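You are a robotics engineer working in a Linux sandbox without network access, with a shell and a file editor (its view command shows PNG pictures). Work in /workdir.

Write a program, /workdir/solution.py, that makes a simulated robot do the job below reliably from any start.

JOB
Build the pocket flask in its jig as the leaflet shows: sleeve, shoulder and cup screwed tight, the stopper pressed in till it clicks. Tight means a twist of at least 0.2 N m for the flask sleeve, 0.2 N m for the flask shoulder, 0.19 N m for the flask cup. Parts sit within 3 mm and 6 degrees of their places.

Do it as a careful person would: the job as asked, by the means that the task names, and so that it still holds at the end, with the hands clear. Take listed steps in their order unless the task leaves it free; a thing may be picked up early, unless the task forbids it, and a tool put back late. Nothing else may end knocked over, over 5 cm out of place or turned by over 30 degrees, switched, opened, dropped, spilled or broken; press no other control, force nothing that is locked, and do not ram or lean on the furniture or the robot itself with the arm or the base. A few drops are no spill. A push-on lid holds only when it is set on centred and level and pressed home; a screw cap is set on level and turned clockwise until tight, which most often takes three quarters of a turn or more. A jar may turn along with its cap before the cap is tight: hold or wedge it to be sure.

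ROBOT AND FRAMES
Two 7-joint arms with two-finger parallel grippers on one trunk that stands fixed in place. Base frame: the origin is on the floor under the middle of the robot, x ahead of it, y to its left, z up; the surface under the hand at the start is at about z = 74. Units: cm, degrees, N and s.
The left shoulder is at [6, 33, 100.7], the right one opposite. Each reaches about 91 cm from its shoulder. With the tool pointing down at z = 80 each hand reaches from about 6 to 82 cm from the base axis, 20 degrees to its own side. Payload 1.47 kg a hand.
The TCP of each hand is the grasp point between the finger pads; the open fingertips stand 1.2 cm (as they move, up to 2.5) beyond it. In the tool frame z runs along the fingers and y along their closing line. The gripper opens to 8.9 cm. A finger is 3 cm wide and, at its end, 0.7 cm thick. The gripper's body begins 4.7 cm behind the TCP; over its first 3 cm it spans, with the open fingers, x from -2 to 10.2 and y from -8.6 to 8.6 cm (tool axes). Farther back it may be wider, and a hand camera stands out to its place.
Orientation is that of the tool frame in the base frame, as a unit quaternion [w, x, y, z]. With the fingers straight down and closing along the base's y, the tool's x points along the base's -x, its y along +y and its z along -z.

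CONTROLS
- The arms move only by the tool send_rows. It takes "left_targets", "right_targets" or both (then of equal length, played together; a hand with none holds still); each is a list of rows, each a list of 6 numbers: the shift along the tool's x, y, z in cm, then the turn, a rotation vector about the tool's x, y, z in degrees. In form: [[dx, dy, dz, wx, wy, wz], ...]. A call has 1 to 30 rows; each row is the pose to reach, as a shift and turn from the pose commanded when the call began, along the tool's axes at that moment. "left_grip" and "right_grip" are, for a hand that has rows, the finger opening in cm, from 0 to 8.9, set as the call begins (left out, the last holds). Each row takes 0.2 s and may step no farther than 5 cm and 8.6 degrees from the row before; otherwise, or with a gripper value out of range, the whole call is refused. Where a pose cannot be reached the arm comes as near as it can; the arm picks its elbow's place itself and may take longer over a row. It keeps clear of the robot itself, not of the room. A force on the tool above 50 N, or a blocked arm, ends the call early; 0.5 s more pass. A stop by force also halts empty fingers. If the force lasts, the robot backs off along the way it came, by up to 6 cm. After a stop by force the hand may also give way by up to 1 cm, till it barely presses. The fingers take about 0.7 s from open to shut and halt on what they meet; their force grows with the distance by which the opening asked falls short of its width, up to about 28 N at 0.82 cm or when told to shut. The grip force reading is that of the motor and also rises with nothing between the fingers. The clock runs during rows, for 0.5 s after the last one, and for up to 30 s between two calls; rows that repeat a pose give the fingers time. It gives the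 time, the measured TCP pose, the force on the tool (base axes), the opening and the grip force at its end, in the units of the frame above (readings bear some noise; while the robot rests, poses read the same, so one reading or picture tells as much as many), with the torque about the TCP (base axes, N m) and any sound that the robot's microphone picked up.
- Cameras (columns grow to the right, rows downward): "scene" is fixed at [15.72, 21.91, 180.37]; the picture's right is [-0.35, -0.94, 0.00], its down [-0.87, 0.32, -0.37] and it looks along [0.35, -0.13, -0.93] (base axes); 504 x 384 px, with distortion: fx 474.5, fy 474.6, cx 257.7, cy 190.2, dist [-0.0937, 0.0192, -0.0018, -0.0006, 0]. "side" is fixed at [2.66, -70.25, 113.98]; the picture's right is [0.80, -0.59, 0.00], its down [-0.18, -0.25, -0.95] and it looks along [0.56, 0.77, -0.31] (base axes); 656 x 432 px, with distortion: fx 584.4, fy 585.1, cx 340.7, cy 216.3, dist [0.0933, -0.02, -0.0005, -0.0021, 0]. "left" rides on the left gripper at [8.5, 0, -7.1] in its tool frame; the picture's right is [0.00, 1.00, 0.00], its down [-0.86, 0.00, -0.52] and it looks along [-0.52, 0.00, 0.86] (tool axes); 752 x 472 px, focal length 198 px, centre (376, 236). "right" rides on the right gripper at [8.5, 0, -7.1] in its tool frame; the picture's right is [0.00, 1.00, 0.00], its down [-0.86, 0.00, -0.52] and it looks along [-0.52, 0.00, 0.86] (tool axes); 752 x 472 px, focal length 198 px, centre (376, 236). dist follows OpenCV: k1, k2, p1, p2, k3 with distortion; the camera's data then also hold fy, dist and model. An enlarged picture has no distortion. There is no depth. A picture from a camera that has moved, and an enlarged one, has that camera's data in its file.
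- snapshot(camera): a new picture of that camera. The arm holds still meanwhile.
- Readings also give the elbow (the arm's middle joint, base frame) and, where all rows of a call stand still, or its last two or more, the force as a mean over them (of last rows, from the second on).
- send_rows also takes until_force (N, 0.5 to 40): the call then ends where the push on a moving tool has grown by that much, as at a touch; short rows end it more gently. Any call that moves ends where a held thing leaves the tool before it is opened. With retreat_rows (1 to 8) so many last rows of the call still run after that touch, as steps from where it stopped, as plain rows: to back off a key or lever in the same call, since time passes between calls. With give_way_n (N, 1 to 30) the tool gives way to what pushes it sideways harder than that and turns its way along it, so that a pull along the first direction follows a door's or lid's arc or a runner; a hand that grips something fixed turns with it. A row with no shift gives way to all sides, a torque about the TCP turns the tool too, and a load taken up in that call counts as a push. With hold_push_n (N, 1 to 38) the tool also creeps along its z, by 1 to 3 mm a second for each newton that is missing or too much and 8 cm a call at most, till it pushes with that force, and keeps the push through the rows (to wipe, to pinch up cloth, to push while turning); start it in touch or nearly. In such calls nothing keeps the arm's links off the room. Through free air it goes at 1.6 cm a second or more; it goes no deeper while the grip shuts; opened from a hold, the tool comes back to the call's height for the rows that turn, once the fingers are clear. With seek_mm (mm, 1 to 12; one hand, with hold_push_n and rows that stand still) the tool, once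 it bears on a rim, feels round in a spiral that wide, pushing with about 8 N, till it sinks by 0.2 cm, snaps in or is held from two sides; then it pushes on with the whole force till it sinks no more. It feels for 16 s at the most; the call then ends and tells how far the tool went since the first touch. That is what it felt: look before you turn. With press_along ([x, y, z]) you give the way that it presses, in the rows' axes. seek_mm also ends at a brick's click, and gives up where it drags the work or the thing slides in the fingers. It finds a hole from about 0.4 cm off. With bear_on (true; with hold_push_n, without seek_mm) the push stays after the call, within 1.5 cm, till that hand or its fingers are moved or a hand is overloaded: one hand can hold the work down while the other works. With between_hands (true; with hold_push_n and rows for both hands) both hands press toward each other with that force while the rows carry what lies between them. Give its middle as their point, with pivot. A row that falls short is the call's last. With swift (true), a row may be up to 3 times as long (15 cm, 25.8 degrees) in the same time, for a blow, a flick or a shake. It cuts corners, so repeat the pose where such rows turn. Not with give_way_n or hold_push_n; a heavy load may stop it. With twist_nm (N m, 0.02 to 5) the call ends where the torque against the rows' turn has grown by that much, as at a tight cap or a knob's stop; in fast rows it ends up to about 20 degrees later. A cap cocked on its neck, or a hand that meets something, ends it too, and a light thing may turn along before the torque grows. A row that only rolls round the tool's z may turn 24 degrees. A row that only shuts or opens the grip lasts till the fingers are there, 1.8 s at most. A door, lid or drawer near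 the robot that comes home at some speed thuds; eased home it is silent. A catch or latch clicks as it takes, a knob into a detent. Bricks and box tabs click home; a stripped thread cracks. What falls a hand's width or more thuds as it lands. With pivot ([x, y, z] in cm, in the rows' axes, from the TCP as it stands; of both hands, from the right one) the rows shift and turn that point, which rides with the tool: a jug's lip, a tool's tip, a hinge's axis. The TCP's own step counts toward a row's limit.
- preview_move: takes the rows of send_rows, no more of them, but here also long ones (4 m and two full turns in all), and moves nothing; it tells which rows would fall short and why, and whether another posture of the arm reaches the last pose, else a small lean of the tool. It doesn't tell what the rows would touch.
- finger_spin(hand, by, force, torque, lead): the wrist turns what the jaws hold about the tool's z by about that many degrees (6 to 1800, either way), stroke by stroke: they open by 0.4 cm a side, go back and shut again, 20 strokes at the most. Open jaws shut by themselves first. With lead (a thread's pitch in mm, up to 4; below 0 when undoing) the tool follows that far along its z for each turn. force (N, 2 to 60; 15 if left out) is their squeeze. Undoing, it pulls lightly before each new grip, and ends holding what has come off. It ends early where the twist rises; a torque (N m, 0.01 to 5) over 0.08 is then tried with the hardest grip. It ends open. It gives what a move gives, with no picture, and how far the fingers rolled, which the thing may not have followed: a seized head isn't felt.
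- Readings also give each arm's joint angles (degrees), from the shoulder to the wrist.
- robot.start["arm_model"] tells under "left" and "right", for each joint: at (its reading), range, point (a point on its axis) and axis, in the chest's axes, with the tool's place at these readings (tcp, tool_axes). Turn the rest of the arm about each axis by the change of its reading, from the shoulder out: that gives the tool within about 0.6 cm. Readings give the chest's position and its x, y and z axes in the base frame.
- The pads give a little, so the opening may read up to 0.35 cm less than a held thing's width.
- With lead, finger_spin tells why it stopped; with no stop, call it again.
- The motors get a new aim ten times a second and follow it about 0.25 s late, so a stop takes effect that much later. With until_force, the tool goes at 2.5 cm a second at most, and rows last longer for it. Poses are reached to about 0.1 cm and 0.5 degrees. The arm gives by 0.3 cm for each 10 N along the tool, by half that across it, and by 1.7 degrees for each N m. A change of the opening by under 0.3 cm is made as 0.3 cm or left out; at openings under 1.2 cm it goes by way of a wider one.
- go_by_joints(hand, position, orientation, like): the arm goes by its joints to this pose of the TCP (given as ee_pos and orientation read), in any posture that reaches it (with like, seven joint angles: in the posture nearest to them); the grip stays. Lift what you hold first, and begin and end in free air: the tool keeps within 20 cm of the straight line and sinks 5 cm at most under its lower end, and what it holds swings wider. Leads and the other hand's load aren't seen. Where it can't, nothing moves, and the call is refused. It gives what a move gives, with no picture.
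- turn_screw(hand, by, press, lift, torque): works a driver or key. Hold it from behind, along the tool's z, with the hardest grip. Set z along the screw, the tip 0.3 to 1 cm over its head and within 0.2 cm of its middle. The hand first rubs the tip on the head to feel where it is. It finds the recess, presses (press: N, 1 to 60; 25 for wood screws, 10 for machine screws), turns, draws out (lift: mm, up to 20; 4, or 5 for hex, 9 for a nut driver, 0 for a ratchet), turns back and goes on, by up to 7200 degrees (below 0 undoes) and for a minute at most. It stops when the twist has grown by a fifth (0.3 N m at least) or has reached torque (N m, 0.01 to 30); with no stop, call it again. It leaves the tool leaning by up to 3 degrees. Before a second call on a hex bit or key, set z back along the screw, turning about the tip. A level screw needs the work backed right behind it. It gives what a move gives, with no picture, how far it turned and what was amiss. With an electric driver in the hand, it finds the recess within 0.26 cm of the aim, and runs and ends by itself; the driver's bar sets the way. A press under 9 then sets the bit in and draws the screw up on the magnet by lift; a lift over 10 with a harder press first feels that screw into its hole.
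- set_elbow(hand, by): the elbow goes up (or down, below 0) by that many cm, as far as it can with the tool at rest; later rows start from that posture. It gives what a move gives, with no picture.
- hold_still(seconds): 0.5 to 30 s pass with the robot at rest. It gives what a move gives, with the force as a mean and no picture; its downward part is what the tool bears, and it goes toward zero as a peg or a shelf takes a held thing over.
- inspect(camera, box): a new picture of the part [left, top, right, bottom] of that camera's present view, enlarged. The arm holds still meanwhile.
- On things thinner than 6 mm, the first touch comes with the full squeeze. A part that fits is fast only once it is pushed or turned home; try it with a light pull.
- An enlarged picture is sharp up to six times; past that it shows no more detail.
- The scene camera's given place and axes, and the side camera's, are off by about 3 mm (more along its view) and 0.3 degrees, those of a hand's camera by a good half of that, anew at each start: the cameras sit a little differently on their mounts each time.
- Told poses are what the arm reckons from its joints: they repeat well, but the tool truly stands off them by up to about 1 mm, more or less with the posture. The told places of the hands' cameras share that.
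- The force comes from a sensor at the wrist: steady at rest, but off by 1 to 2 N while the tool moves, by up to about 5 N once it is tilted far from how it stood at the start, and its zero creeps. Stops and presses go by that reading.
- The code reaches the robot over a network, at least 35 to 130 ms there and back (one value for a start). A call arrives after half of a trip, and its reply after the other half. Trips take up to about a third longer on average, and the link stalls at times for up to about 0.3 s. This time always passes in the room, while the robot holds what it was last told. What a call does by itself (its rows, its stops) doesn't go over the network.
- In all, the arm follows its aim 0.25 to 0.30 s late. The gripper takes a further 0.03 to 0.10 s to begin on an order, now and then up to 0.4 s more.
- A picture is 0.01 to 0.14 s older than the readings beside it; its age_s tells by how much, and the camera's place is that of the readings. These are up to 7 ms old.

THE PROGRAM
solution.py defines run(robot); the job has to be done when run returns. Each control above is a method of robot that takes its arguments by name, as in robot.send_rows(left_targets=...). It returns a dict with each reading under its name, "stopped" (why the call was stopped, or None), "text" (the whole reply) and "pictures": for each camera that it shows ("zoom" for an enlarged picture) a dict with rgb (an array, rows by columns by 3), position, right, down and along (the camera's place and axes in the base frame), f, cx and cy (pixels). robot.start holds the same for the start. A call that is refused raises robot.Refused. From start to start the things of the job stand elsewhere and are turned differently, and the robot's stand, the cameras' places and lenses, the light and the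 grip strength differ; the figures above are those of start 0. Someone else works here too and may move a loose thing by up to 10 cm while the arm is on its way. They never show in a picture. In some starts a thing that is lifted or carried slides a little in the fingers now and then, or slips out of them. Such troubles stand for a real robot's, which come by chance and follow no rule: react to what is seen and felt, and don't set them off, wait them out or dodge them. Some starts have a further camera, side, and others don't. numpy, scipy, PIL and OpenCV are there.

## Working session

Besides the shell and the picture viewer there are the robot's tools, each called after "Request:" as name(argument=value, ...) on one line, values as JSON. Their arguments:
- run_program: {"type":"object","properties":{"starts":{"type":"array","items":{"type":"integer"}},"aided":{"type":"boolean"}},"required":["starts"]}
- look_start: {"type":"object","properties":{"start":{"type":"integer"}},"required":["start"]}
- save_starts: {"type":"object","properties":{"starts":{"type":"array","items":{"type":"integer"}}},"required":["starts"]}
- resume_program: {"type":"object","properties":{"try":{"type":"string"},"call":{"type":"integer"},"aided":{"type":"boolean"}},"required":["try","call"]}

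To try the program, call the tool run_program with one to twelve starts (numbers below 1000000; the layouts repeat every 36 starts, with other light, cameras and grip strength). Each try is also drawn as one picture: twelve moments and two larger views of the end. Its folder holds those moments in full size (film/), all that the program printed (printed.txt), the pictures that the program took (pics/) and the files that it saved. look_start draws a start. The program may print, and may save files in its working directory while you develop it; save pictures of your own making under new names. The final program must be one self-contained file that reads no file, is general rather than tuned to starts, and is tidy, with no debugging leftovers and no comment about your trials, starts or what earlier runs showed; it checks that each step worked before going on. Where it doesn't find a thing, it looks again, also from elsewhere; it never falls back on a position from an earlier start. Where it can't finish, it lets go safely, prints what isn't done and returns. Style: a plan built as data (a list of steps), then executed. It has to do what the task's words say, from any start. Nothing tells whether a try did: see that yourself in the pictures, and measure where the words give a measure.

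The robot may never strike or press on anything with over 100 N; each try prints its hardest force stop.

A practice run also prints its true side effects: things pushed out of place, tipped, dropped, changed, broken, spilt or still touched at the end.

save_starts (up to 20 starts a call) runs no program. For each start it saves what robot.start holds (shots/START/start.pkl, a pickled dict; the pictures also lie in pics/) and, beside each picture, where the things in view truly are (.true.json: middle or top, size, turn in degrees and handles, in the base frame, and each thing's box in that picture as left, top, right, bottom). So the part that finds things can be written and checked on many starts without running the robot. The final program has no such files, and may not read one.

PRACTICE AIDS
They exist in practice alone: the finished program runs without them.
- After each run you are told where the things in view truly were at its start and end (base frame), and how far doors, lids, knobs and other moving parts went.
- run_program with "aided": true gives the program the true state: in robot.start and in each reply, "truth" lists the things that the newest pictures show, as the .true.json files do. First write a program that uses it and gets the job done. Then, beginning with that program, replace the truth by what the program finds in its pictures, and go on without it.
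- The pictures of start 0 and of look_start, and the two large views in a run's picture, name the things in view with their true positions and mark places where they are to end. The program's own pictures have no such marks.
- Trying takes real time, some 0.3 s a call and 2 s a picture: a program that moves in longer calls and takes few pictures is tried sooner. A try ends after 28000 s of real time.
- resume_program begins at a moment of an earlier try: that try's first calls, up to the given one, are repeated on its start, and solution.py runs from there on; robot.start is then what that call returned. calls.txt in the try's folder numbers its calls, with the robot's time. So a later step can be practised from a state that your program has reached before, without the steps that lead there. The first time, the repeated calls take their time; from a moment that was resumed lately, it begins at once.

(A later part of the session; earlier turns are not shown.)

```bash
cd /workdir; cat src/h_work.py
```

```text
# ---------------------------------------------------------------- the work

PITCH = 3.5                 # of the threads, mm
SQUEEZE = 0.9               # by how much less than a part's width the fingers shut
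TRIES = 6


class Builder:
    def __init__(self, robot):
        self.robot = robot
        self.arms = [Arm(robot, "left"), Arm(robot, "right")]
        self.bench = Bench()
        self.built = [JIG]      # the things that are home on the jig's axis
        self.holder = None      # the arm that holds a part
        self.grasp = None       # that part's pose in the tool frame

    @property
    def jig(self):
        return self.bench.things[JIG]

    @property
    def top(self):
        """The height of what stands on the jig."""
        return max(shape.top(pose) for shape, pose in self.bench.things.items() if self.bench.on_jig(shape))

    @property
    def held(self):
        return self.holder.pose @ self.grasp

    def stack(self, without=None):
        return [(shape, self.bench.things[shape]) for shape in self.built if shape is not without]

    # -------- getting about

    def travel(self, arm, goal, opening=None, load=None):
        """Goes up, across and down by feel to a stance, no higher over the things between than it takes."""
        balls = hand_balls(max(opening or 0, arm.opening))
        if load:
            balls = np.r_[balls, load_balls(load, self.grasp)]

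        def room(stances, doubt=0):
            return self.bench.room([stance.pose for stance in stances], balls, [load], doubt).min()

        start, goal = arm.stance, arm.unwound(goal)
        limit = max(STRETCH - 1, *(np.linalg.norm(arm.posture(end.pose)[0]) for end in (start, goal)))
        at_ends = min(1.5, room([start, goal]) - 0.1)
        between = min(1.5, room([start.at_height(125), goal.at_height(125)]) - 0.1)
        for height in np.arange(max(start.p[2], goal.p[2]), 125, 1.5):
            stops = [start.at_height(height), goal.at_height(height)]
            if max(abs(start.tilt), abs(goal.tilt)) > 20 and abs(goal.yaw - start.yaw) > 30:
                stops[1:1] = [Stance(stop.p, stop.yaw) for stop in stops]   # it turns with the fingers down
            up, across, down = ([arm.drawn_in(stance, limit) for stance in leg] for leg in
                                (arm.line(stops[0]), arm.line(*stops[1:], start=stops[0]), arm.line(goal, start=stops[-1])))
            if room(up + down) >= at_ends and room(across, doubt=10) >= between:
                arm.follow(up + across, opening, ease=True)
                return arm.follow(down, until_force=5) if height > goal.p[2] + 0.1 else None
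        raise Trouble("there is no clear way for the hand")

    def park(self, arm):
        y = max(arm.sign * self.bench.middle + 33, 27) * arm.sign
        stance = Stance(np.array([46, y, 103.0]), 180 - 90 * arm.sign)
        if np.linalg.norm(arm.pose.p - stance.p) > 1:
            self.travel(arm, stance)

    def make_room(self, arm):
        for other in self.arms:
            if other is not arm:
                self.park(other)

    # -------- looking round

    def look_round(self, shift=0.0):
        """Pictures of the whole bench from above, half of them by each hand."""
        pictures = []
        for arm, rows in zip(self.arms, ((32, 10), (-28, -6))):
            self.make_room(arm)
            for x, y in ((44, rows[0]), (64, rows[0]), (64, rows[1]), (44, rows[1])):
                stance = Stance(np.array([x + shift, y - arm.sign * abs(shift), 101.0]), 180 + 90 * arm.sign, 31)
                self.travel(arm, arm.drawn_in(stance, STRETCH - 1), 8.9)
                pictures.append(arm.look())
        return pictures

    def calibrate(self, arm):
        """Looks at the jig from two opposite sides, which tells its place and how the camera sits."""
        self.make_room(arm)
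        fits, axes = [], []
        for side in (90, 270):
            stance = Stance(self.jig([0, 0, 11]), heading(self.jig.p - arm.shoulder) + side)
            self.travel(arm, arm.drawn_in(stance, STRETCH - 1), 7)
            picture = arm.look(self.jig([0, 0, 2]), 5)
            guess, _ = search(picture, JIG, self.jig, grid((X, 0.8, 0.1), (Y, 0.8, 0.1)))
            fits.append(refine([picture], JIG, guess, [X, Y, Z], [3 * Z]))
            axes.append(picture.tool.R)
        if min(fit.match for fit in fits) < 0.6:
            raise Trouble("the jig does not show clearly")
        answer = np.linalg.lstsq(np.vstack([np.c_[X, Y, -R] for R in axes]),
                                 np.concatenate([fit.pose.p - BENCH * Z for fit in fits]), rcond=None)[0]
        arm.mount = arm.mount + answer[2:]
        arm.axis = np.r_[answer[:2], BENCH]
        self.bench.things[JIG] = Pose(arm.axis, fits[-1].pose.R)

    # -------- taking a part

    def sight_loose(self, arm, step):
        """Measures a part's place from close by."""
        part, pose = step.part, self.bench.things[step.part]
        picture = arm.look(part.middle(pose), np.hypot(part.radius, part.height / 2) + 1)
        turns = span(6, 2)[:, None] * Z if lies(pose) or step.way_round is not None else [0 * Z]
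        guess, _ = search(picture, part, pose, grid((X, 0.7, 0.1), (Y, 0.7, 0.1)), turns)
        fit = refine([picture], part, guess, [X, Y], [3 * Z] * (len(turns) > 1))
        if fit.match < 0.45:
            raise Trouble("it is not where it was")
        return fit.pose

    def pick(self, step, way):
        arm, part, pose = way.arm, step.part, self.bench.things[step.part]
        top, yaw, on_jig = part.top(pose), way.pick_yaw, self.bench.on_jig(part)
        self.make_room(arm)
        self.travel(arm, step.stance(pose, yaw, way.lean).at_height(top + 4.5), step.width + 1.6)
        if not on_jig:
            pose = self.bench.things[part] = self.sight_loose(arm, step)
        stance = step.stance(pose, yaw + wrap(heading(pose.axis) - yaw, 180) * lies(pose), way.lean)
        arm.move(stance.at_height(top + 3))
        if arm.feel(stance.p, force=4, step=0.45) and arm.pose.p[2] > stance.p[2] + 0.2:
            raise Trouble("the fingers met something beside it")
        self.grasp = arm.pose.inverse @ pose
        self.grasp = self.grasp.shifted(-self.grasp([0, 0, step.hold])[1] * Y)
        arm.grip(step.width - SQUEEZE)
        if abs(arm.opening - step.width) > 0.4 and not step.soft:
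            arm.grip(step.width + 1.2)
            raise Trouble("the fingers do not hold it as meant")
        if on_jig and step.twist:
            arm.call("finger_spin", by=-720, force=25, lead=-PITCH)
        self.holder = arm
        del self.bench.things[part]
        arm.move(arm.stance.shifted(3 * Z), step=1.0)

    def sight_held(self, step):
        """Measures how the part sits in the fingers, in which it may have slid."""
        arm, part, pose = self.holder, step.part, self.held
        picture = arm.look(part.middle(pose), np.hypot(part.radius, part.height / 2) + 1)
        across = arm.pose.R[:, 1]
        ahead = np.cross(across, pose.axis)
        squash = np.eye(3) - np.outer(across, across) * step.soft * (1 - (arm.opening + 0.05) / step.width)
        pose = Pose(pose.p, squash @ pose.R)
        turns = [3 * pose.axis] * (step.way_round is not None)
        fit = refine([picture], part, pose, [0.05 * ahead, 0.1 * across, 0.02 * pose.axis], turns)
        if fit.match < 0.7:
            guess, _ = search(picture, part, pose.shifted(-0.4 * pose.axis), grid((ahead, 1.0, 0.1), (pose.axis, 1.2, 0.1)),
                              span(18, 3)[:, None] * across)
            slid = refine([picture], part, guess, [ahead, 0.1 * across, pose.axis], [5 * across] + turns)
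            fit = slid if slid.match > max(0.5, fit.match + 0.15) else fit
        if fit.match < 0.35:
            raise Trouble("it does not show between the fingers")
        pose = Pose(fit.pose.p, Rotation.from_matrix(np.linalg.solve(squash, fit.pose.R)).as_matrix())
        if part is FOOT:
            guess, _ = search(picture, FOOT_HEXAGON, pose, grid((Z, 0.15, 0.05)), span(30, 1)[:, None] * pose.axis, 0.05)
            pose = Pose(pose.p, refine([picture], FOOT_HEXAGON, guess, 0.1 * np.eye(3), [3 * pose.axis], reach=0.08).pose.R)
        self.grasp = arm.pose.inverse @ pose

    def let_go(self, step):
        """Opens the fingers and draws them clear of the part."""
        arm, pose = self.holder, self.held
        arm.grip(step.width + 1.2)
        self.holder, self.bench.things[step.part] = None, pose
        if abs(arm.stance.tilt) > 35:
            arm.move(arm.stance.shifted(2 * Z - 4 * arm.aim.axis), step=2)
        else:
            arm.move(arm.drawn_in(arm.stance.at_height(step.part.top(pose) + 4.5), STRETCH + 0.3), step=1.5)

    def put_down(self, step, way):
        """Sets the held part on the bench at the way's goal."""
        arm, stance = way.arm, step.stance(way.goal, way.put_yaw, way.lean)
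        self.travel(arm, stance.shifted(4 * Z), load=step.part)
        self.sight_held(step)
        if not lies(way.goal):
            stance = self.level(step, way.goal.p)
        arm.move(stance.shifted(1.5 * Z), step=1.5)
        arm.feel(stance.p - (0 if step.soft else 0.6) * Z, step=0.2)
        self.let_go(step)
        self.bench.things[step.part] = Pose(way.goal.p, way.goal.R if lies(way.goal) else upright(self.bench.things[step.part]))

    def set_right(self, step):
        """Stands a part up that lies on its side or on its head."""
        for _ in range(3):
            if self.bench.things[step.part].axis[2] > 0.7:
                return
            way = way_to_right(self.bench, self.arms, step)
            if not way:
                raise Trouble("there is no way to stand it up")
            self.pick(step, way)
            self.put_down(step, way)

    # -------- fitting a part

    def sight_mark(self, step):
        """Where the holding hand's camera, standing as it does, sees the axis that the part has to go on."""
        arm, mark = self.holder, step.mark
        pose = Pose(np.r_[arm.axis[:2], self.bench.things[mark].p[2]], self.bench.things[mark].R)
        picture = arm.look(pose([0, 0, mark.height]), mark.radius + 1)
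        others = self.stack(mark) + [(step.part, self.held)]
        guess, _ = search(picture, mark, pose, grid((X, 0.25, 0.05), (Y, 0.25, 0.05)), step=0.05, others=others)
        fit = refine([picture], mark, guess, [0.2 * X, 0.2 * Y], others=others, reach=0.08)
        return (fit.pose.p if fit.match > 0.45 else arm.axis)[:2]

    def level(self, step, place, turn_by=0.0):
        """The stance in which the held part stands upright at this place."""
        now = self.holder.stance
        lean = np.degrees(np.arcsin(self.held.axis @ turn(now.yaw * Z) @ -X))
        stance = Stance(np.zeros(3), now.yaw + turn_by, now.tilt + lean)
        return stance.shifted(place - stance.pose.R @ self.grasp.p)

    def seat(self, step, way):
        """Brings the held part over the jig and lowers it onto its seat, feeling for the way in if it bears on a rim."""
        arm, part, top, rest = way.arm, step.part, self.top, BENCH + step.seat + step.early
        over = step.stance(Pose(np.r_[arm.axis[:2], top + 1.7]), way.put_yaw, way.lean)
        for _ in range(3):
            self.travel(arm, arm.drawn_in(aside(over), STRETCH), load=part)
            self.sight_held(step)
            axis = self.sight_mark(step)
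            facing = heading(self.held.R[:, 0])
            turn_by = (wrap(heading(self.jig.R[:, 0]) - facing, 60) if part is FOOT
                       else 0 if step.way_round is None else wrap(step.way_round - facing))
            stance = self.level(step, np.r_[axis, top + 0.6], turn_by)
            arm.move(stance.shifted(1.1 * Z), stance, step=1.5)
            lowest = rest if part is SPRING or step.soft else rest - 0.4
            for height in [*np.arange(top - 4, rest + 1.5, -4.0), lowest]:
                if arm.feel(np.r_[axis, height] - arm.pose.R @ self.grasp.p, step=0.2 if height == lowest else 0.3):
                    break
            self.note("put", self.held.p - arm.axis, arm.force)
            if self.held.p[2] > rest + 0.25 and not step.soft:
                arm.send([arm.aim] * 5, hold_push_n=8, seek_mm=3, press_along=(arm.aim.R.T @ -Z).tolist())
                self.note("seek", self.held.p - arm.axis, arm.force, arm.reading["stopped"])
            if self.held.p[2] < rest + 0.3 or step.soft:
                return
            arm.move(arm.stance.shifted((top + 1.7 - self.held.p[2]) * Z), step=1.0)
        raise Trouble("it does not go down to its seat")

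    def press(self, step):
        arm = self.holder
        for force in (24, 30, 36):
            arm.send([arm.aim] * 10, hold_push_n=force, press_along=(arm.aim.R.T @ -Z).tolist())
            heard = str(arm.reading.get("heard"))
            self.note("press", force, self.held.p - arm.axis, arm.force, heard)
            if "click" in heard or "snap" in heard:
                return arm.send([arm.aim] * 5, hold_push_n=1, press_along=(arm.aim.R.T @ -Z).tolist())
        self.let_go(step)
        raise Trouble("it does not click")

    def screw(self, step, way):
        """Turns the part until it is tight, with a fresh, upright grip if the hand leans."""
        arm, pose = way.arm, Pose(self.jig([0, 0, step.seat + step.early]))
        if abs(arm.stance.tilt) > 2.5:
            self.let_go(step)
            arm, yaw = easiest_grip(self.bench, self.arms, step, pose, self.built)
            stance = step.stance(Pose(np.r_[arm.axis[:2], pose.p[2]]), yaw, 0)
            self.make_room(arm)
            self.travel(arm, arm.drawn_in(stance.at_height(self.top + 3), STRETCH + 0.3), step.width + 1.6)
            arm.feel(stance.p, force=4, step=0.45)
            self.holder, self.grasp = arm, arm.pose.inverse @ pose
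        rolled = 0
        for _ in range(4):
            arm.call("finger_spin", by=720, force=25, torque=step.twist, lead=PITCH)
            rolled += arm.reading["fingers rolled"]
            tight = "twist" in str(arm.reading["stopped"])
            self.note("spin", self.held.p - arm.axis, rolled, arm.reading["stopped"], arm.force, arm.reading.get("heard"))
            if tight and rolled > 400:
                return self.probe(step, arm)
        self.let_go(step)
        raise Trouble("it does not screw down")

    def check(self, step, arm):
        """Makes sure by eye that the part is home; if not, notes where on the jig it lies."""
        part, others = step.part, self.stack()
        home = Pose(np.r_[arm.axis[:2], BENCH + step.seat], upright(self.bench.things.pop(part)))
        picture = arm.look(home([0, 0, part.height]), part.radius + 2)
        turns = [3 * Z] * (step.way_round is not None)
        for reach, leans in ((0.3, [0]), (1.5, [0, 8, 16, 24])):
            shifts = grid((X, reach, reach / 10 + 0.02), (Y, reach, reach / 10 + 0.02), (Z, 0.45, 0.15)) + 0.3 * Z
            tilts = [turn(side * Z) @ X * lean for lean in leans for side in range(0, 360, 45 if lean else 360)]
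            guess, _ = search(picture, part, home, shifts, tilts, reach / 10 + 0.02, others)
            fit = refine([picture], part, guess, [X, Y, Z], [5 * X, 5 * Y] + turns, others)
            if fit.match > 0.6:
                break
        off, lean = part.middle(fit.pose) - part.middle(home), angle_between(fit.pose.axis, Z)
        self.note("check", off, round(lean, 1), round(fit.match, 2))
        self.peek(step, "after")
        if fit.match < 0.5:
            raise Trouble("it does not show on the jig")
        if off[2] > step.slack or np.hypot(*off[:2]) > 0.35 or lean > 4.5:
            self.bench.things[part] = Pose(home.p + np.r_[off[:2], max(off[2], 0)], upright(fit.pose))
            raise Trouble("it sits askew")
        self.bench.things[part] = Pose(home.p, upright(fit.pose))

    def fit(self, step):
        """One try at a step, from wherever its part is now."""
        part = step.part
        if part not in self.bench.things:
            raise Trouble("it is not to be found")
        self.set_right(step)
        goal = Pose(self.jig([0, 0, step.seat]))
        way = choose_way(self.bench, self.arms, step, [goal], self.built, self.top + 1.7 - goal.p[2])
        if not way:
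            raise Trouble("there is no way to take it")
        self.note("way", part.name, way.arm.side, np.array([way.cost, way.lean, way.pick_yaw, way.put_yaw]))
        self.pick(step, way)
        self.seat(step, way)
        if step.pressed:
            self.press(step)
        if step.twist:
            self.screw(step, way)
        arm = self.holder
        self.let_go(step)
        self.check(step, arm)
        self.built.append(part)

    def recover(self, step):
        """Frees the hands and finds out anew where the loose parts are."""
        for arm in self.arms:
            if arm is self.holder:
                try:
                    self.sight_held(step)
                    self.bench.things[step.part] = self.held
                    way = way_back(self.bench, arm, step)
                    self.put_down(step, way)
                except Trouble:
                    self.holder = None
        if not self.bench.on_jig(step.part):
            self.survey()

    def build(self, plan):
        """Works through the plan; returns the steps that could not be done."""
        for k, step in enumerate(plan):
            for _ in range(TRIES):
                try:
                    self.fit(step)
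                    break
                except Trouble as trouble:
                    print(f"{step.part.name}: {trouble}")
                    self.note("TROUBLE", trouble)
                    self.recover(step)
            else:
                return plan[k:]
        return []


PLAN = [
    Step(FOOT, JIG, seat=1.2, hold=1.1),
    Step(SPRING, FOOT, seat=2.8, hold=1.0, early=0.65, slack=0.6),
    Step(CUSHION, FOOT, seat=4.0, hold=1.0, early=0.05, soft=True),
    Step(LINER, CUSHION, seat=4.85, hold=8.4),
    Step(SPACER, LINER, seat=14.7, hold=0.2),
    Step(SLEEVE, JIG, seat=3.4, hold=11.4, early=0.55, twist=0.45),
    Step(SEAL, SLEEVE, seat=16.75, hold=0.2, early=0.05, soft=True),
    Step(SHOULDER, SLEEVE, seat=16.1, hold=0.85, early=0.55, twist=0.4),
    Step(RING, SHOULDER, seat=17.9, hold=0.1, way_round=-90),
    Step(STOPPER, SHOULDER, seat=18.9, hold=1.4, early=0.1, pressed=True),
    Step(BEAKER, RING, seat=19.45, hold=1.0),
    Step(CUP, RING, seat=18.5, hold=0.9, early=0.55, twist=0.3),
]
```

```bash
cd /workdir; cat src/a_geom.py src/b_shapes.py src/c_fit.py
```

```text
"""Builds the pocket flask in its jig, in the leaflet's order. Units: cm, degrees, N, N m."""
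from dataclasses import dataclass, field
from functools import cached_property
from itertools import product

import cv2
import numpy as np
from scipy import ndimage
from scipy.optimize import least_squares
from scipy.spatial.transform import Rotation

X, Y, Z = np.eye(3)
BENCH = 74.0


# ---------------------------------------------------------------- geometry

def turn(vector):
    """Rotation matrix of a rotation vector in degrees."""
    return cv2.Rodrigues(np.radians(np.array(vector, float)))[0]


def unit(v):
    return v / np.maximum(np.linalg.norm(v, axis=-1, keepdims=True), 1e-9)


def wrap(angle, period=360):
    return (angle + period / 2) % period - period / 2


def heading(v):
    return float(np.degrees(np.arctan2(v[1], v[0])))


def angle_between(a, b):
    return float(np.degrees(np.arccos(np.clip(unit(a) @ unit(b), -1, 1))))


def span(reach, step):
    """Even steps from -reach to reach, with zero among them."""
    return step * np.arange(-int(reach / step), int(reach / step) + 1)


@dataclass(frozen=True, eq=False)
class Pose:
    p: np.ndarray
    R: np.ndarray = field(default_factory=lambda: np.eye(3))

    def __call__(self, points):
        return np.asarray(points, float) @ self.R.T + self.p

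    def __matmul__(self, other):
        return Pose(self(other.p), self.R @ other.R)

    @property
    def inverse(self):
        return Pose(-self.p @ self.R, self.R.T)

    @property
    def axis(self):
        return self.R[:, 2]

    def shifted(self, by):
        return Pose(self.p + by, self.R)

    def turned(self, vector, about):
        rotation = turn(vector)
        return Pose(about + rotation @ (self.p - about), rotation @ self.R)


@dataclass(frozen=True, eq=False)
class Stance:
    """A tool pose: fingers down, turned by yaw, then swung toward the camera's side by tilt."""
    p: np.ndarray
    yaw: float
    tilt: float = 0.0

    @cached_property
    def pose(self):
        return Pose(self.p, turn(self.yaw * Z) @ np.diag([-1.0, 1.0, -1.0]) @ turn(self.tilt * Y))

    def shifted(self, by):
        return Stance(self.p + by, self.yaw, self.tilt)

    def at_height(self, z):
        return self.shifted((z - self.p[2]) * Z)


# ---------------------------------------------------------------- the things on the bench

@dataclass(eq=False)
class Shape:
    """A turned body. Its frame has the origin in the middle of its underside and z up."""
    name: str
    section: list           # closed half section as (radius, height) corners
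    rims: list              # the corners that show as edges in a picture
    walls: list = ()        # pairs of corners whose surface shows as an outline
    lines: list = ()        # straight edges, as pairs of points

    @cached_property
    def radius(self):
        return max(r for r, _ in self.section)

    @cached_property
    def height(self):
        return max(z for _, z in self.section)

    @cached_property
    def _filled(self):
        grid = np.zeros((int(self.height * 50) + 5, int(self.radius * 50) + 3), np.uint8)
        cv2.fillPoly(grid, [np.int32(np.round(np.array(self.section) * 50 + [0, 2]))], 1)
        return cv2.erode(grid, np.ones((3, 3), np.uint8)) > 0

    def middle(self, pose):
        return pose([0, 0, self.height / 2])

    def top(self, pose):
        """The height of its highest point."""
        up = min(abs(pose.axis[2]), 1)
        return self.middle(pose)[2] + up * self.height / 2 + np.sqrt(1 - up ** 2) * self.radius

    def distance(self, points):
        """How far points in its frame are from the cylinder round it; below 0 inside."""
        out = np.hypot(points[..., 0], points[..., 1]) - self.radius
        up = np.abs(points[..., 2] - self.height / 2) - self.height / 2
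        return np.hypot(np.maximum(out, 0), np.maximum(up, 0)) + np.minimum(np.maximum(out, up), 0)

    def hides(self, points, eye):
        """Which of the points this body hides from the eye, both given in its frame."""
        along = np.arange(0.12, np.hypot(2 * self.radius, self.height), 0.05)
        ray = points[:, None] + along[:, None] * unit(eye - points)[:, None]
        rows, columns = self._filled.shape
        row = np.clip(np.round(ray[..., 2] * 50).astype(int) + 2, 0, rows - 1)
        column = np.minimum(np.round(np.hypot(ray[..., 0], ray[..., 1]) * 50).astype(int), columns - 1)
        return self._filled[row, column].any(1)

    def edges(self, eye, gap=0.15):
        """Points and directions of the edges that show from the eye, in the body's frame."""
        points, ways, lines = [], [], list(self.lines)
        for r, z in self.rims:
            a = np.linspace(0, 2 * np.pi, max(32, int(2 * np.pi * r / gap)), endpoint=False)
            points.append(np.c_[r * np.cos(a), r * np.sin(a), z + 0 * a])
            ways.append(np.c_[-np.sin(a), np.cos(a), 0 * a])
        for (r0, z0), (r1, z1) in self.walls:
            cosine = (r0 + (eye[2] - z0) * (r1 - r0) / (z1 - z0)) / max(np.hypot(*eye[:2]), 1e-6)
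            if abs(cosine) < 0.95:
                for a in np.arctan2(eye[1], eye[0]) + np.arccos(cosine) * np.array([-1, 1]):
                    lines.append([(r * np.cos(a), r * np.sin(a), z) for r, z in ((r0, z0), (r1, z1))])
        for a, b in np.array(lines, float):
            count = max(2, int(np.linalg.norm(b - a) / gap))
            points.append(a + np.linspace(0.1, 0.9, count)[:, None] * (b - a))
            ways.append(np.tile(unit(b - a), (count, 1)))
        points, ways = np.concatenate(points), np.concatenate(ways)
        shown = ~self.hides(points, eye)
        return points[shown], ways[shown]


def hexagon(radius, z):
    corners = [(radius * np.cos(a), radius * np.sin(a), z) for a in np.radians(np.arange(0, 361, 60))]
    return list(zip(corners, corners[1:]))


JIG = Shape(
    "jig",
    section=[(0, 0), (3.99, 0), (3.99, 2.0), (2.97, 2.0), (2.97, 1.2), (0, 1.2)],
    rims=[(3.99, 2.0)], lines=hexagon(2.955, 2.0))
STAND = Shape(
    "round stand",
    section=[(0, 0), (3.03, 0), (3.03, 2.8), (2.45, 2.8), (2.45, 0.8), (0, 0.8)],
    rims=[(3.03, 2.8), (2.45, 2.8)])
FOOT = Shape(
    "flask foot",
    section=[(0, 0), (2.48, 0), (2.48, 0.9), (2.88, 0.9), (2.88, 2.2), (2.62, 2.2), (2.62, 3.1), (2.55, 3.2),
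             (2.41, 3.2), (2.32, 2.95), (2.32, 1.63), (0.76, 1.63), (0.76, 2.4), (0.55, 2.7), (0, 2.7)],
    rims=[(2.88, 2.2), (2.55, 3.2), (2.41, 3.2), (2.32, 1.63), (0.55, 2.7)])
FOOT_HEXAGON = Shape("foot's hexagon", FOOT.section, rims=[], lines=hexagon(2.86, 0.1))
SPRING = Shape(
    "foot spring",
    section=[(0.84, 0), (0.98, 0), (0.98, 1.6), (0.84, 1.6)],
    rims=[(0.85, 1.53), (0.95, 1.53), (0.95, 0.2)], walls=[((0.95, 0), (0.95, 1.6))])
CUSHION = Shape(
    "liner cushion",
    section=[(0, 0), (2.26, 0), (2.26, 0.6), (2.59, 0.6), (2.59, 2.2), (2.39, 2.2), (2.33, 0.8), (0, 0.8)],
    rims=[(2.585, 2.2), (2.39, 2.2), (2.59, 0.6)], walls=[((2.59, 0.6), (2.59, 2.2))])
LINER = Shape(
    "glass liner",
    section=[(0, 0), (1.9, 0), (2.26, 0.7), (2.26, 9.77), (1.48, 10.8), (1.48, 12.36), (1.33, 12.5), (1.27, 12.5),
             (1.12, 12.36), (1.12, 9), (0, 9)],
    rims=[(1.48, 12.36), (1.12, 12.36), (2.26, 9.77), (2.26, 0.7)],
    walls=[((2.26, 0.7), (2.26, 9.77)), ((2.26, 9.77), (1.48, 10.8)), ((1.48, 10.8), (1.48, 12.36))])
SPACER = Shape(
    "spacer ring",
    section=[(2.35, 0), (2.62, 0), (2.62, 0.85), (2.445, 1.2), (1.8, 1.2), (1.8, 0.7)],
    rims=[(2.445, 1.2), (1.8, 1.2), (2.62, 0.85), (2.62, 0)])
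SLEEVE = Shape(
    "flask sleeve",
    section=[(2.8, 0), (2.92, 0), (2.92, 13.3), (2.885, 13.4), (2.67, 13.4), (2.67, 0.3)],
    rims=[(2.885, 13.4), (2.67, 13.4), (2.92, 0.05), (2.8, 0)], walls=[((2.92, 0), (2.92, 13.3))])
SEAL = Shape(
    "neck seal",
    section=[(1.55, 0), (1.85, 0), (1.85, 0.8), (1.75, 0.9), (1.08, 0.9), (1.08, 0.6), (1.55, 0.6)],
    rims=[(1.85, 0.8), (1.75, 0.9), (1.08, 0.9), (1.85, 0.05)])
SHOULDER = Shape(
    "flask shoulder",
    section=[(2.3, 0), (2.65, 0), (2.65, 0.7), (2.88, 0.7), (2.88, 1.55), (2.69, 1.83), (2.37, 1.83), (2.37, 3.3),
             (2.28, 3.4), (1.94, 3.4), (1.94, 3.9), (1.83, 4.0), (1.34, 4.0), (1.23, 3.9), (1.23, 1.8), (2.3, 1.2)],
    rims=[(2.88, 1.55), (2.69, 1.83), (2.28, 3.4), (1.94, 3.9), (1.83, 4.0), (1.34, 4.0), (1.23, 3.9)])
RING = Shape(
    "carrying ring",
    section=[(2.4, 0), (2.87, 0), (2.87, 0.6), (2.4, 0.6)],
    rims=[(2.87, 0.6), (2.4, 0.6)],
    lines=[((2.9, y, 0.3), (4.2, y, 0.3)) for y in (-1.07, -0.66, 0.66, 1.07)]
    + [((x, -0.5, 0.3), (x, 0.5, 0.3)) for x in (4.52, 4.9)])
STOPPER = Shape(
    "flask stopper",
    section=[(0, 0), (1.18, 0), (1.18, 1.2), (1.6, 1.2), (1.6, 2.48), (1.47, 2.6), (0, 2.6)],
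    rims=[(1.6, 2.48), (1.47, 2.6), (1.6, 1.2)], walls=[((1.6, 1.2), (1.6, 2.48))])
BEAKER = Shape(
    "inner beaker",
    section=[(2.05, 0), (2.21, 0), (2.21, 2.35), (2.11, 2.6), (0, 2.6), (0, 2.4), (2.05, 2.4)],
    rims=[(2.11, 2.6), (2.21, 0.1)], walls=[((2.21, 0), (2.21, 2.35))])
CUP = Shape(
    "flask cup",
    section=[(2.45, 0), (2.73, 0), (2.73, 3.65), (2.615, 4.0), (0, 4.0), (0, 3.8), (2.45, 3.8)],
    rims=[(2.615, 4.0), (2.73, 0.15)], walls=[((2.73, 0), (2.73, 3.65))])
PARTS = [FOOT, SPRING, CUSHION, LINER, SPACER, SLEEVE, SEAL, SHOULDER, RING, STOPPER, BEAKER, CUP]


# ---------------------------------------------------------------- measuring in a picture

CAMERA_AT = np.array([8.5, 0.0, -7.1])
CAMERA_AXES = np.array([[0, 1, 0], [-0.8562, 0, -0.5166], [-0.5166, 0, 0.8562]])
FOCAL, MIDDLE = 198.3, np.array([376.0, 236.0])


def tip_reach(opening):
    """How far the fingertips stand beyond the TCP."""
    return float(np.interp(opening, [2, 3, 4, 5, 6, 7, 8, 8.9], [2.54, 2.52, 2.44, 2.32, 2.15, 1.93, 1.63, 1.26]))


def hand_boxes(opening):
    """The gripper as boxes (low corner, high corner) in the tool frame, without the camera."""
    y, tip = opening / 2, tip_reach(opening)
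    finger = [((-1.5, y, tip - 4.2), (1.5, y + 0.7, tip)),
              ((-0.7, y, tip - 4.2), (0.7, y + 1.45, tip - 1.0)),
              ((-1.5, y, -4.7), (1.5, y + 2.2, tip - 3.9)),
              ((-0.8, y, tip - 6.5), (0.8, y + 3.6, tip - 5.0)),
              ((-0.8, y, -9.0), (0.8, 5.7 + opening / 2.9, tip - 6.2))]
    other = [((a[0], -b[1], a[2]), (b[0], -a[1], b[2])) for a, b in finger]
    body = [((-2.1, -5.1, -7.7), (2.1, 5.1, -4.7)), ((-2.9, -5.1, -11.0), (2.9, 5.1, -7.7)),
            ((-5.8, -1.8, -11.7), (0, 1.8, -7.9))]
    return np.array(finger + other + body, float)


def sample(image, uv, outside=0):
    uv = np.asarray(uv, np.float32)
    return cv2.remap(image, uv[..., 0], uv[..., 1], cv2.INTER_LINEAR, borderValue=outside)


class Picture:
    """A picture from a hand's camera, with the pose of that hand."""

    def __init__(self, shot, tcp, opening, mount=CAMERA_AT):
        axes = np.array([shot["right"], shot["down"], shot["along"]], float)
        self.axes = Rotation.from_matrix(axes).as_matrix()
        self.tool = Pose(np.array(tcp, float), self.axes.T @ CAMERA_AXES)
        self.eye = self.tool(mount)
        self.rgb, self.f, self.middle = shot["rgb"], shot["f"], np.array([shot["cx"], shot["cy"]])
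        self.opening = opening
        self._slopes = {}

    def project(self, points):
        local = (points - self.eye) @ self.axes.T
        return self.middle + self.f * local[..., :2] / np.maximum(local[..., 2:], 0.1)

    def shows(self, points):
        """Which points lie within the frame and not behind the hand."""
        uv = self.project(points)
        inside = ((uv > 4) & (uv < np.array(self.rgb.shape[1::-1]) - 5)).all(-1)
        ray = self.tool.inverse(points) - CAMERA_AT
        ray = np.where(np.abs(ray) < 1e-6, 1e-6, ray)
        for low, high in hand_boxes(self.opening):
            a, b = (low - 0.1 - CAMERA_AT) / ray, (high + 0.1 - CAMERA_AT) / ray
            inside &= np.minimum(a, b).max(-1) > np.minimum(np.maximum(a, b).min(-1), 1)
        return inside

    def slopes(self, blur):
        """Colour gradients along columns and rows, on a scale that favours neither dark nor light."""
        if blur not in self._slopes:
            level = np.log(cv2.GaussianBlur(self.rgb.astype(np.float32), (0, 0), blur) + 25)
            self._slopes[blur] = [cv2.Sobel(level, cv2.CV_32F, dx, 1 - dx, scale=blur / 8) for dx in (1, 0)]
        return self._slopes[blur]

    def edge_strength(self, uv, normals, blur):
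        """The gradient across edges with these normals, less what runs along them."""
        gx, gy = (sample(g, uv) for g in self.slopes(blur))
        nx, ny = normals[..., :1], normals[..., 1:]
        across, along = np.linalg.norm(gx * nx + gy * ny, axis=-1), np.linalg.norm(gx * ny - gy * nx, axis=-1)
        return np.maximum(across - 1.5 * along, 0)

    def outline(self, shape, pose, others=(), gap=0.15):
        """The shape's edge points that show (in its frame), with their normals in the picture."""
        points, ways = shape.edges(pose.inverse(self.eye), gap)
        shown = self.shows(pose(points))
        for other, place in others:
            shown &= ~other.hides(place.inverse(pose(points)), place.inverse(self.eye))
        points, ways = points[shown], ways[shown]
        along = unit(self.project(pose(points + 0.01 * ways)) - self.project(pose(points)))
        return points, along[:, ::-1] * [1, -1]


@dataclass
class Fit:
    pose: Pose
    match: float            # share of the expected edges that were found in their place


def search(picture, shape, pose, shifts, turns=((0, 0, 0),), step=0.1, others=()):
    """The best of these shifts and turns (about the shape's middle) of a pose, and its score."""
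    middle = shape.middle(pose)
    blur = max(1.0, round(step * picture.f / np.linalg.norm(middle - picture.eye)) / 2)
    best, best_score = pose, 0.0
    for vector in turns:
        turned = pose.turned(vector, middle)
        points, normals = picture.outline(shape, turned, others, gap=0.3)
        if len(points) < 12:
            continue
        strength = picture.edge_strength(picture.project(turned(points) + shifts[:, None]), normals, blur)
        scores = (strength / (strength + 0.04)).mean(1)
        if scores.max() > best_score:
            best, best_score = turned.shifted(shifts[scores.argmax()]), float(scores.max())
    return best, best_score


def refine(pictures, shape, pose, slides, pivots=(), others=(), reach=0.14):
    """Draws a pose onto the edges. Slides and pivots are the ways it may move, each as long as its doubt."""
    slides, pivots = np.reshape(slides, (-1, 3)), np.reshape(pivots, (-1, 3))
    middle = shape.middle(pose)

    def moved(x):
        return pose.turned(x[len(slides):] @ pivots, middle).shifted(x[:len(slides)] @ slides)

    def misses(x):
        at = moved(x)
        return np.concatenate([((picture.project(at(points)) - uv) * normals).sum(1) * scale
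                               for picture, points, uv, normals, scale in found])

    x = np.zeros(len(slides) + len(pivots))
    for width in (reach, 0.09, 0.06, 0.05):
        found, expected = [], 0
        for picture in pictures:
            points, normals = picture.outline(shape, moved(x), others)
            if len(points) < 12:
                continue
            scale = np.linalg.norm(middle - picture.eye) / picture.f
            offsets = span(max(width / scale, 2.0) + 0.5, 0.5)
            uv = picture.project(moved(x)(points))
            strength = picture.edge_strength(uv[:, None] + offsets[:, None] * normals[:, None], normals[:, None], 1.0)
            before, here, after = strength[:, :-2], strength[:, 1:-1], strength[:, 2:]
            peaks = (here >= before) & (here > after) & (here > 0.008)
            rank = peaks * here / (here + 0.02) / (1 + (offsets[1:-1] * scale / width * 1.5) ** 2)
            rows = np.flatnonzero(peaks.any(1))
            k = rank[rows].argmax(1)
            a, b, c = before[rows, k], here[rows, k], after[rows, k]
            offset = offsets[k + 1] + 0.25 * (a - c) / (a - 2 * b + c)
            found.append((picture, points[rows], uv[rows] + offset[:, None] * normals[rows], normals[rows], scale))
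            expected += len(points)
        if sum(len(entry[1]) for entry in found) < 12:
            return Fit(pose, 0.0)
        noise = width / 4
        x = least_squares(lambda x: np.r_[misses(x) / noise, x], x, loss="cauchy").x
    return Fit(moved(x), float((np.abs(misses(x)) < 0.03).sum() / expected))


def grid(*ways):
    """All sums of steps along the given (direction, reach, step)."""
    return np.array([sum(steps) for steps in product(*[np.outer(span(r, s), way) for way, r, s in ways])])
```

```bash
cd /workdir; cat src/d_bench.py src/f_arm.py
```

```text
# ---------------------------------------------------------------- room for the hand

LEAFLET_SLOPE, LEAFLET_HEIGHT = np.radians(58), 27.0
CELL = 0.2                  # the bench is mapped in cells of this size, as far as the arms reach
CELLS = np.stack(np.meshgrid(np.arange(22, 98, CELL), np.arange(-62, 74, CELL), BENCH, indexing="ij"), -1)[:, :, 0]


def box_points(low, high, gap):
    """Points along the twelve edges of a box."""
    points = []
    for corner in product(*zip(low, high)):
        for k in np.flatnonzero(corner == low):
            count = int((high[k] - low[k]) / gap) + 2
            points.append(corner + np.outer(np.linspace(0, high[k] - low[k], count), np.eye(3)[k]))
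    return np.concatenate(points)


def hand_balls(opening):
    """The hand, its camera and the wrist as rows of x, y, z and radius in the tool frame."""
    boxes = list(hand_boxes(opening)) + [np.array([(6.9, -1.3, -9.5), (10.2, 1.3, -6.4)])]
    edges = np.concatenate([box_points(low, high, 0.8 if high[2] > 0 else 3.0) for low, high in boxes])
    edges = np.unique(edges.round(2), axis=0)
    round_ones = [(6.5, 0, -9.8, 0.9), (4.5, 0, -11.3, 0.9), (0, 0, -15, 5), (0, 0, -20, 5.5), (0, 0, -24.7, 7.5)]
    return np.r_[np.c_[edges, np.zeros(len(edges))], round_ones]


def load_balls(shape, grasp):
    """A held part, in the same form."""
    ring = [(shape.radius * np.cos(a), shape.radius * np.sin(a)) for a in np.radians(np.arange(0, 360, 30))]
    points = grasp([(x, y, z) for x, y in ring for z in np.linspace(0, shape.height, int(shape.height / 3) + 2)])
    return np.c_[points, np.zeros(len(points))]


@dataclass
class Bench:
    """What is known to stand where."""
    things: dict = field(default_factory=dict)      # shape: pose
    wall: float = np.inf    # y of the wall on the left
    rack: float = -np.inf   # y at which the tall things on the right begin
    leaflet: float = np.inf     # x of the leaflet's foot
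    flat: np.ndarray = None     # over CELLS: how far it is to the plates and to the bench's edge

    @property
    def middle(self):
        return self.things[JIG].p[1] if JIG in self.things else 0.0

    def on_jig(self, shape):
        return shape in self.things and np.linalg.norm((self.things[shape].p - self.things[JIG].p)[:2]) < 2.5

    def within(self, arm, point):
        """Whether a point lies on this arm's side of the bench, so that the other arm is out of its way."""
        return arm.sign * (point[1] - self.middle) > -9

    def from_plates(self, points):
        return sample(self.flat, (points[..., 1::-1] - CELLS[0, 0, 1::-1]) / CELL) if self.flat is not None else np.inf

    def room(self, poses, balls, skip=(), doubt=0.0):
        """For each tool pose, the least distance of the balls from all things but those to skip.

        With doubt, the loose things count as if they might have been moved that far."""
        points = np.array([pose(balls[:, :3]) for pose in poses])
        x, y, z = points[..., 0], points[..., 1], points[..., 2] - BENCH
        gaps = [self.wall - 1.5 - y, np.maximum(y - self.rack, z - 21),
                np.maximum((self.leaflet - x) * np.sin(LEAFLET_SLOPE) + z * np.cos(LEAFLET_SLOPE), z - LEAFLET_HEIGHT),
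                np.where(balls[:, 2] < -3, z - 1.2, np.inf),
                np.hypot(self.from_plates(points), np.maximum(z - 1.2, 0) * 2) + 0.1]
        for shape, pose in self.things.items():
            if shape not in skip:
                gap = shape.distance(pose.inverse(points))
                if doubt and shape in PARTS and not self.on_jig(shape):
                    gap = np.maximum(gap - doubt, points[..., 2] - shape.top(pose))
                gaps.append(gap)
        return (np.min(gaps, axis=0) - balls[:, 3]).min(1)


# ---------------------------------------------------------------- the arms

UPPER_ARM, FOREARM, WRIST_OFFSET, TOOL_LENGTH = 29.77, 35.12, 7.6, 24.7
STRETCH = 64.3              # the wrist's farthest distance from the shoulder


class Trouble(Exception):
    """A step did not go as meant; it may be tried again."""


class Chain:
    """An arm's joints, to foresee where its elbow goes."""

    def __init__(self, model, chest):
        self.at, self.range = np.array(model["at"]), np.array(model["range"])
        self.points, self.axes = np.array(model["point"]) + chest, unit(np.array(model["axis"]))
        self.tool = Pose(np.array(model["tcp"]) + chest, Rotation.from_matrix(np.transpose(model["tool_axes"])).as_matrix())

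    def forward(self, joints):
        """The tool's pose, the joints' places and the Jacobian, in which a radian counts as 20 cm."""
        link, points, axes = Pose(np.zeros(3)), [], []
        for point, axis, angle in zip(self.points, self.axes, joints - self.at):
            points.append(link(point))
            axes.append(link.R @ axis)
            link = link @ Pose(np.zeros(3)).turned(axis * angle, point)
        tool, points, axes = link @ self.tool, np.array(points), np.array(axes)
        return tool, points, np.c_[np.cross(axes, tool.p - points), 20 * axes].T

    def track(self, joints, pose):
        """The joints after they have followed the tool to a pose nearby with the least motion."""
        for _ in range(20):
            tool, _, jacobian = self.forward(joints)
            miss = np.r_[pose.p - tool.p, 20 * cv2.Rodrigues(pose.R @ tool.R.T)[0].ravel()]
            if np.linalg.norm(miss) < 0.02:
                break
            step = np.degrees(jacobian.T @ np.linalg.solve(jacobian @ jacobian.T + np.eye(6), miss))
            joints = joints + step / max(1, np.abs(step).max() / 6)
        return joints

    def swings(self, joints):
        """Other postures for the same tool pose, with the elbow swung to either side."""
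        tool, _, jacobian = self.forward(joints)
        for sign in (1, -1):
            swung, way = joints, sign * np.linalg.svd(jacobian)[2][-1]
            for _ in range(7):
                swung = self.track(swung + 14 * way, tool)
                free = np.linalg.svd(self.forward(swung)[2])[2][-1]
                way = free * np.sign(free @ way)
                yield swung


class Arm:
    def __init__(self, robot, side):
        self.robot, self.side = robot, side
        self.sign = 1 if side == "left" else -1
        self.chain = Chain(robot.start["arm_model"][side], robot.start["chest position"])
        self.shoulder = self.chain.points[0]
        self.outermost = abs(self.shoulder[1]) + 2 if side == "left" else np.inf    # for elbow and wrist
        self.mount, self.axis = CAMERA_AT, None     # the camera in the tool frame; the jig as this arm finds it
        self.reading = robot.start
        self.aim = self.pose        # the pose last commanded, from which rows are counted

    def read(self, name):
        return self.reading[f"{self.side}_{name}"]

    @property
    def pose(self):
        w, x, y, z = self.read("orientation")
        return Pose(np.array(self.read("ee_pos")), Rotation.from_quat([x, y, z, w]).as_matrix())

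    @property
    def opening(self):
        return self.read("gripper_width")

    @property
    def force(self):
        return np.array(self.reading.get(self.side + "_mean force", self.read("force")))

    @property
    def stance(self):
        """The commanded pose, with its yaw counted as the last joint stands."""
        yaw = heading(self.aim.R[:, 1]) - 90
        tilt = np.degrees(np.arctan2(self.aim.R[2, 0], -self.aim.R[2, 2]))
        middle = heading(self.aim.p - self.shoulder) + 180 + self.sign * self.read("joint angles")[6]
        return Stance(self.aim.p, middle + wrap(yaw - middle), tilt)

    def unwound(self, stance):
        """The same stance with the yaw that the last joint reaches without passing its stop."""
        middle = heading(stance.p - self.shoulder) + 180
        return Stance(stance.p, middle + wrap(stance.yaw - middle), stance.tilt)

    def posture(self, pose):
        """With the elbow up: the wrist as seen from the shoulder, and the way of the forearm."""
        knuckle = forearm = pose.p - TOOL_LENGTH * pose.axis - self.shoulder
        for _ in range(3):
            wrist = knuckle - WRIST_OFFSET * unit(forearm - (forearm @ pose.axis) * pose.axis)
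            length, way = np.linalg.norm(wrist), unit(wrist)
            cosine = (FOREARM ** 2 + length ** 2 - UPPER_ARM ** 2) / (2 * FOREARM * length)
            bend = np.arccos(np.clip(cosine, -1, 1)) + np.radians(12.4)
            forearm = way * np.cos(bend) - unit(Z - way[2] * way) * np.sin(bend)
        return wrist, forearm

    def strain(self, stance):
        """How near the arm comes to a limit of its joints: 0 at ease, 1 or more where it cannot stand so."""
        wrist, forearm = self.posture(stance.pose)
        local = stance.pose.R.T @ forearm
        level_twist = wrap(stance.yaw - heading(stance.p - self.shoulder) - 180)
        twist = level_twist + wrap(heading(local) - level_twist)
        length = np.linalg.norm(wrist)
        return max(0, 1 + (length - STRETCH) / 2.5, 1 + (23 - length) / 5,
                   1 + (max(abs(twist), abs(level_twist)) - 160) / 30, 1 + (abs(twist - level_twist) - 75) / 30,
                   1 + (20 - angle_between(local, Z)) / 15,
                   1 + (self.sign * (wrist + self.shoulder)[1] - self.outermost - 1.5) / 4)

    def drawn_in(self, stance, limit):
        """The stance, brought toward the shoulder if the wrist would be farther away than the limit."""
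        wrist, _ = self.posture(stance.pose)
        excess = np.hypot(*wrist[:2]) - np.sqrt(max(limit ** 2 - wrist[2] ** 2, 0))
        return stance.shifted(-max(excess, 0) * unit(wrist * [1, 1, 0]))

    def call(self, control, **arguments):
        """Runs a control that leaves the tool at rest."""
        self.reading = getattr(self.robot, control)(hand=self.side, **arguments)
        self.aim = self.pose

    def send(self, poses, grip=None, **options):
        """Plays poses as rows; returns why the call was stopped, if it was."""
        steps = [self.aim.inverse @ pose for pose in poses]
        options[self.side + "_targets"] = [
            np.r_[step.p, Rotation.from_matrix(step.R).as_rotvec(degrees=True)].tolist() for step in steps]
        if grip is not None:
            options[self.side + "_grip"] = float(np.clip(grip, 0, 8.9))
        self.reading = self.robot.send_rows(**options)
        stopped = self.reading["stopped"]
        self.aim, now = poses[-1], self.pose
        astray = stopped or "hold_push_n" in options or np.linalg.norm(now.p - self.aim.p) > 0.3
        trust = 1.0 if astray else 0.25 if np.linalg.norm(self.force) < 3 else 0.0
        twist = Rotation.from_matrix(now.R @ self.aim.R.T).as_rotvec(degrees=True)
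        self.aim = Pose(self.aim.p + trust * (now.p - self.aim.p), turn(trust * twist) @ self.aim.R)
        return stopped

    def line(self, *stops, step=3.6, start=None):
        """Stances in even steps through the stops, from the start or from where the tool stands."""
        stances = [start or self.stance]
        for stop in map(self.unwound, stops):
            last = np.r_[stances[-1].p, stances[-1].yaw, stances[-1].tilt]
            way = np.r_[stop.p, stop.yaw, stop.tilt] - last
            count = int(np.ceil(max(np.linalg.norm(way[:3]) / step, np.linalg.norm(way[3:]) / 7.5)))
            stances += [Stance(s[:3], *s[3:]) for s in last + np.outer(np.arange(1, count + 1), way) / max(count, 1)]
        return stances[1:] or stances

    def unease(self, joints, poses):
        """Along a way from this posture: 1 or more with the elbow far out, a joint near its stop or the wrist straight."""
        worst = []
        for pose in poses:
            joints = self.chain.track(joints, pose)
            elbow, wrist = self.chain.forward(joints)[1][3:5] - self.shoulder
            aside = abs(unit(np.cross(wrist, Z)) @ elbow)
            margin = np.minimum(joints - self.chain.range[:, 0], self.chain.range[:, 1] - joints).min()
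            outward = self.sign * (elbow + self.shoulder)[1] - self.outermost
            worst.append(max(aside / 12, 1 + outward / 3, 1 + (8 - margin) / 30, 1 + (12 - abs(joints[5])) / 20))
        return np.array(worst)

    def ease_elbow(self, poses):
        """Swings the elbow if the way ahead calls for it; tells how many of the poses are then safe to play."""
        joints = np.array(self.read("joint angles"))
        unease = self.unease(joints, poses)
        if unease.max() > 1:
            ways = [(self.unease(swung, [self.aim] + poses), swung) for swung in self.chain.swings(joints)]
            eased, swung = min(ways, key=lambda way: np.maximum(way[0], 0.7).mean() + 3 * max(way[0][:6].max(), 1))
            if np.maximum(eased, 1).mean() < np.maximum(unease, 1).mean() - 0.002 or eased.max() < 1:
                x, y, z, w = Rotation.from_matrix(self.aim.R).as_quat().tolist()
                self.call("go_by_joints", position=self.aim.p.tolist(), orientation=[w, x, y, z], like=swung.tolist())
                unease = self.unease(np.array(self.read("joint angles")), poses)
        return max(3, int(np.argmax(np.r_[unease > max(1, unease[0]), True])))

    def follow(self, stances, grip=None, ease=False, **options):
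        """Goes through the stances and comes to rest."""
        poses = [stance.pose for stance in stances]
        while poses:
            count = self.ease_elbow(poses[:28]) if ease else 28
            now, poses = poses[:count], poses[count:]
            stopped = self.send(now + now[-1:] * 2, grip, **options)
            if stopped:
                raise Trouble(stopped)

    def move(self, *stops, grip=None, step=3.6):
        self.follow(self.line(*stops, step=step), grip)

    def feel(self, goal, force=3.0, step=0.25):
        """Goes slowly to the goal, allowing for how the tool stands off its aim; tells whether it touched."""
        way = goal - self.pose.p
        count = int(np.clip(np.ceil(np.linalg.norm(way) / step), 1, 28))
        poses = [self.aim.shifted(way * (k + 1) / count) for k in range(count)]
        return bool(self.send(poses + poses[-1:] * 2, until_force=force))

    def grip(self, opening):
        self.send([self.aim] * 4, opening)

    def look(self, point=None, radius=None):
        """A picture from the hand's camera: all it sees, or enlarged round a ball at this point."""
        if point is None:
            shot = self.robot.snapshot(camera=self.side)["pictures"][self.side]
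        else:
            local = CAMERA_AXES @ (self.pose.inverse(point) - CAMERA_AT)
            stretch = np.linalg.norm(local) / local[2]
            half = np.clip(FOCAL * radius * stretch / local[2], 40, 235) * MIDDLE / MIDDLE[1]
            middle = np.clip(MIDDLE + FOCAL * local[:2] / local[2], half, 2 * MIDDLE - half)
            box = [int(v) for v in np.r_[middle - half, middle + half]]
            shot = self.robot.inspect(camera=self.side, box=box)["pictures"]["zoom"]
        return Picture(shot, self.pose.p, self.opening, self.mount)
```

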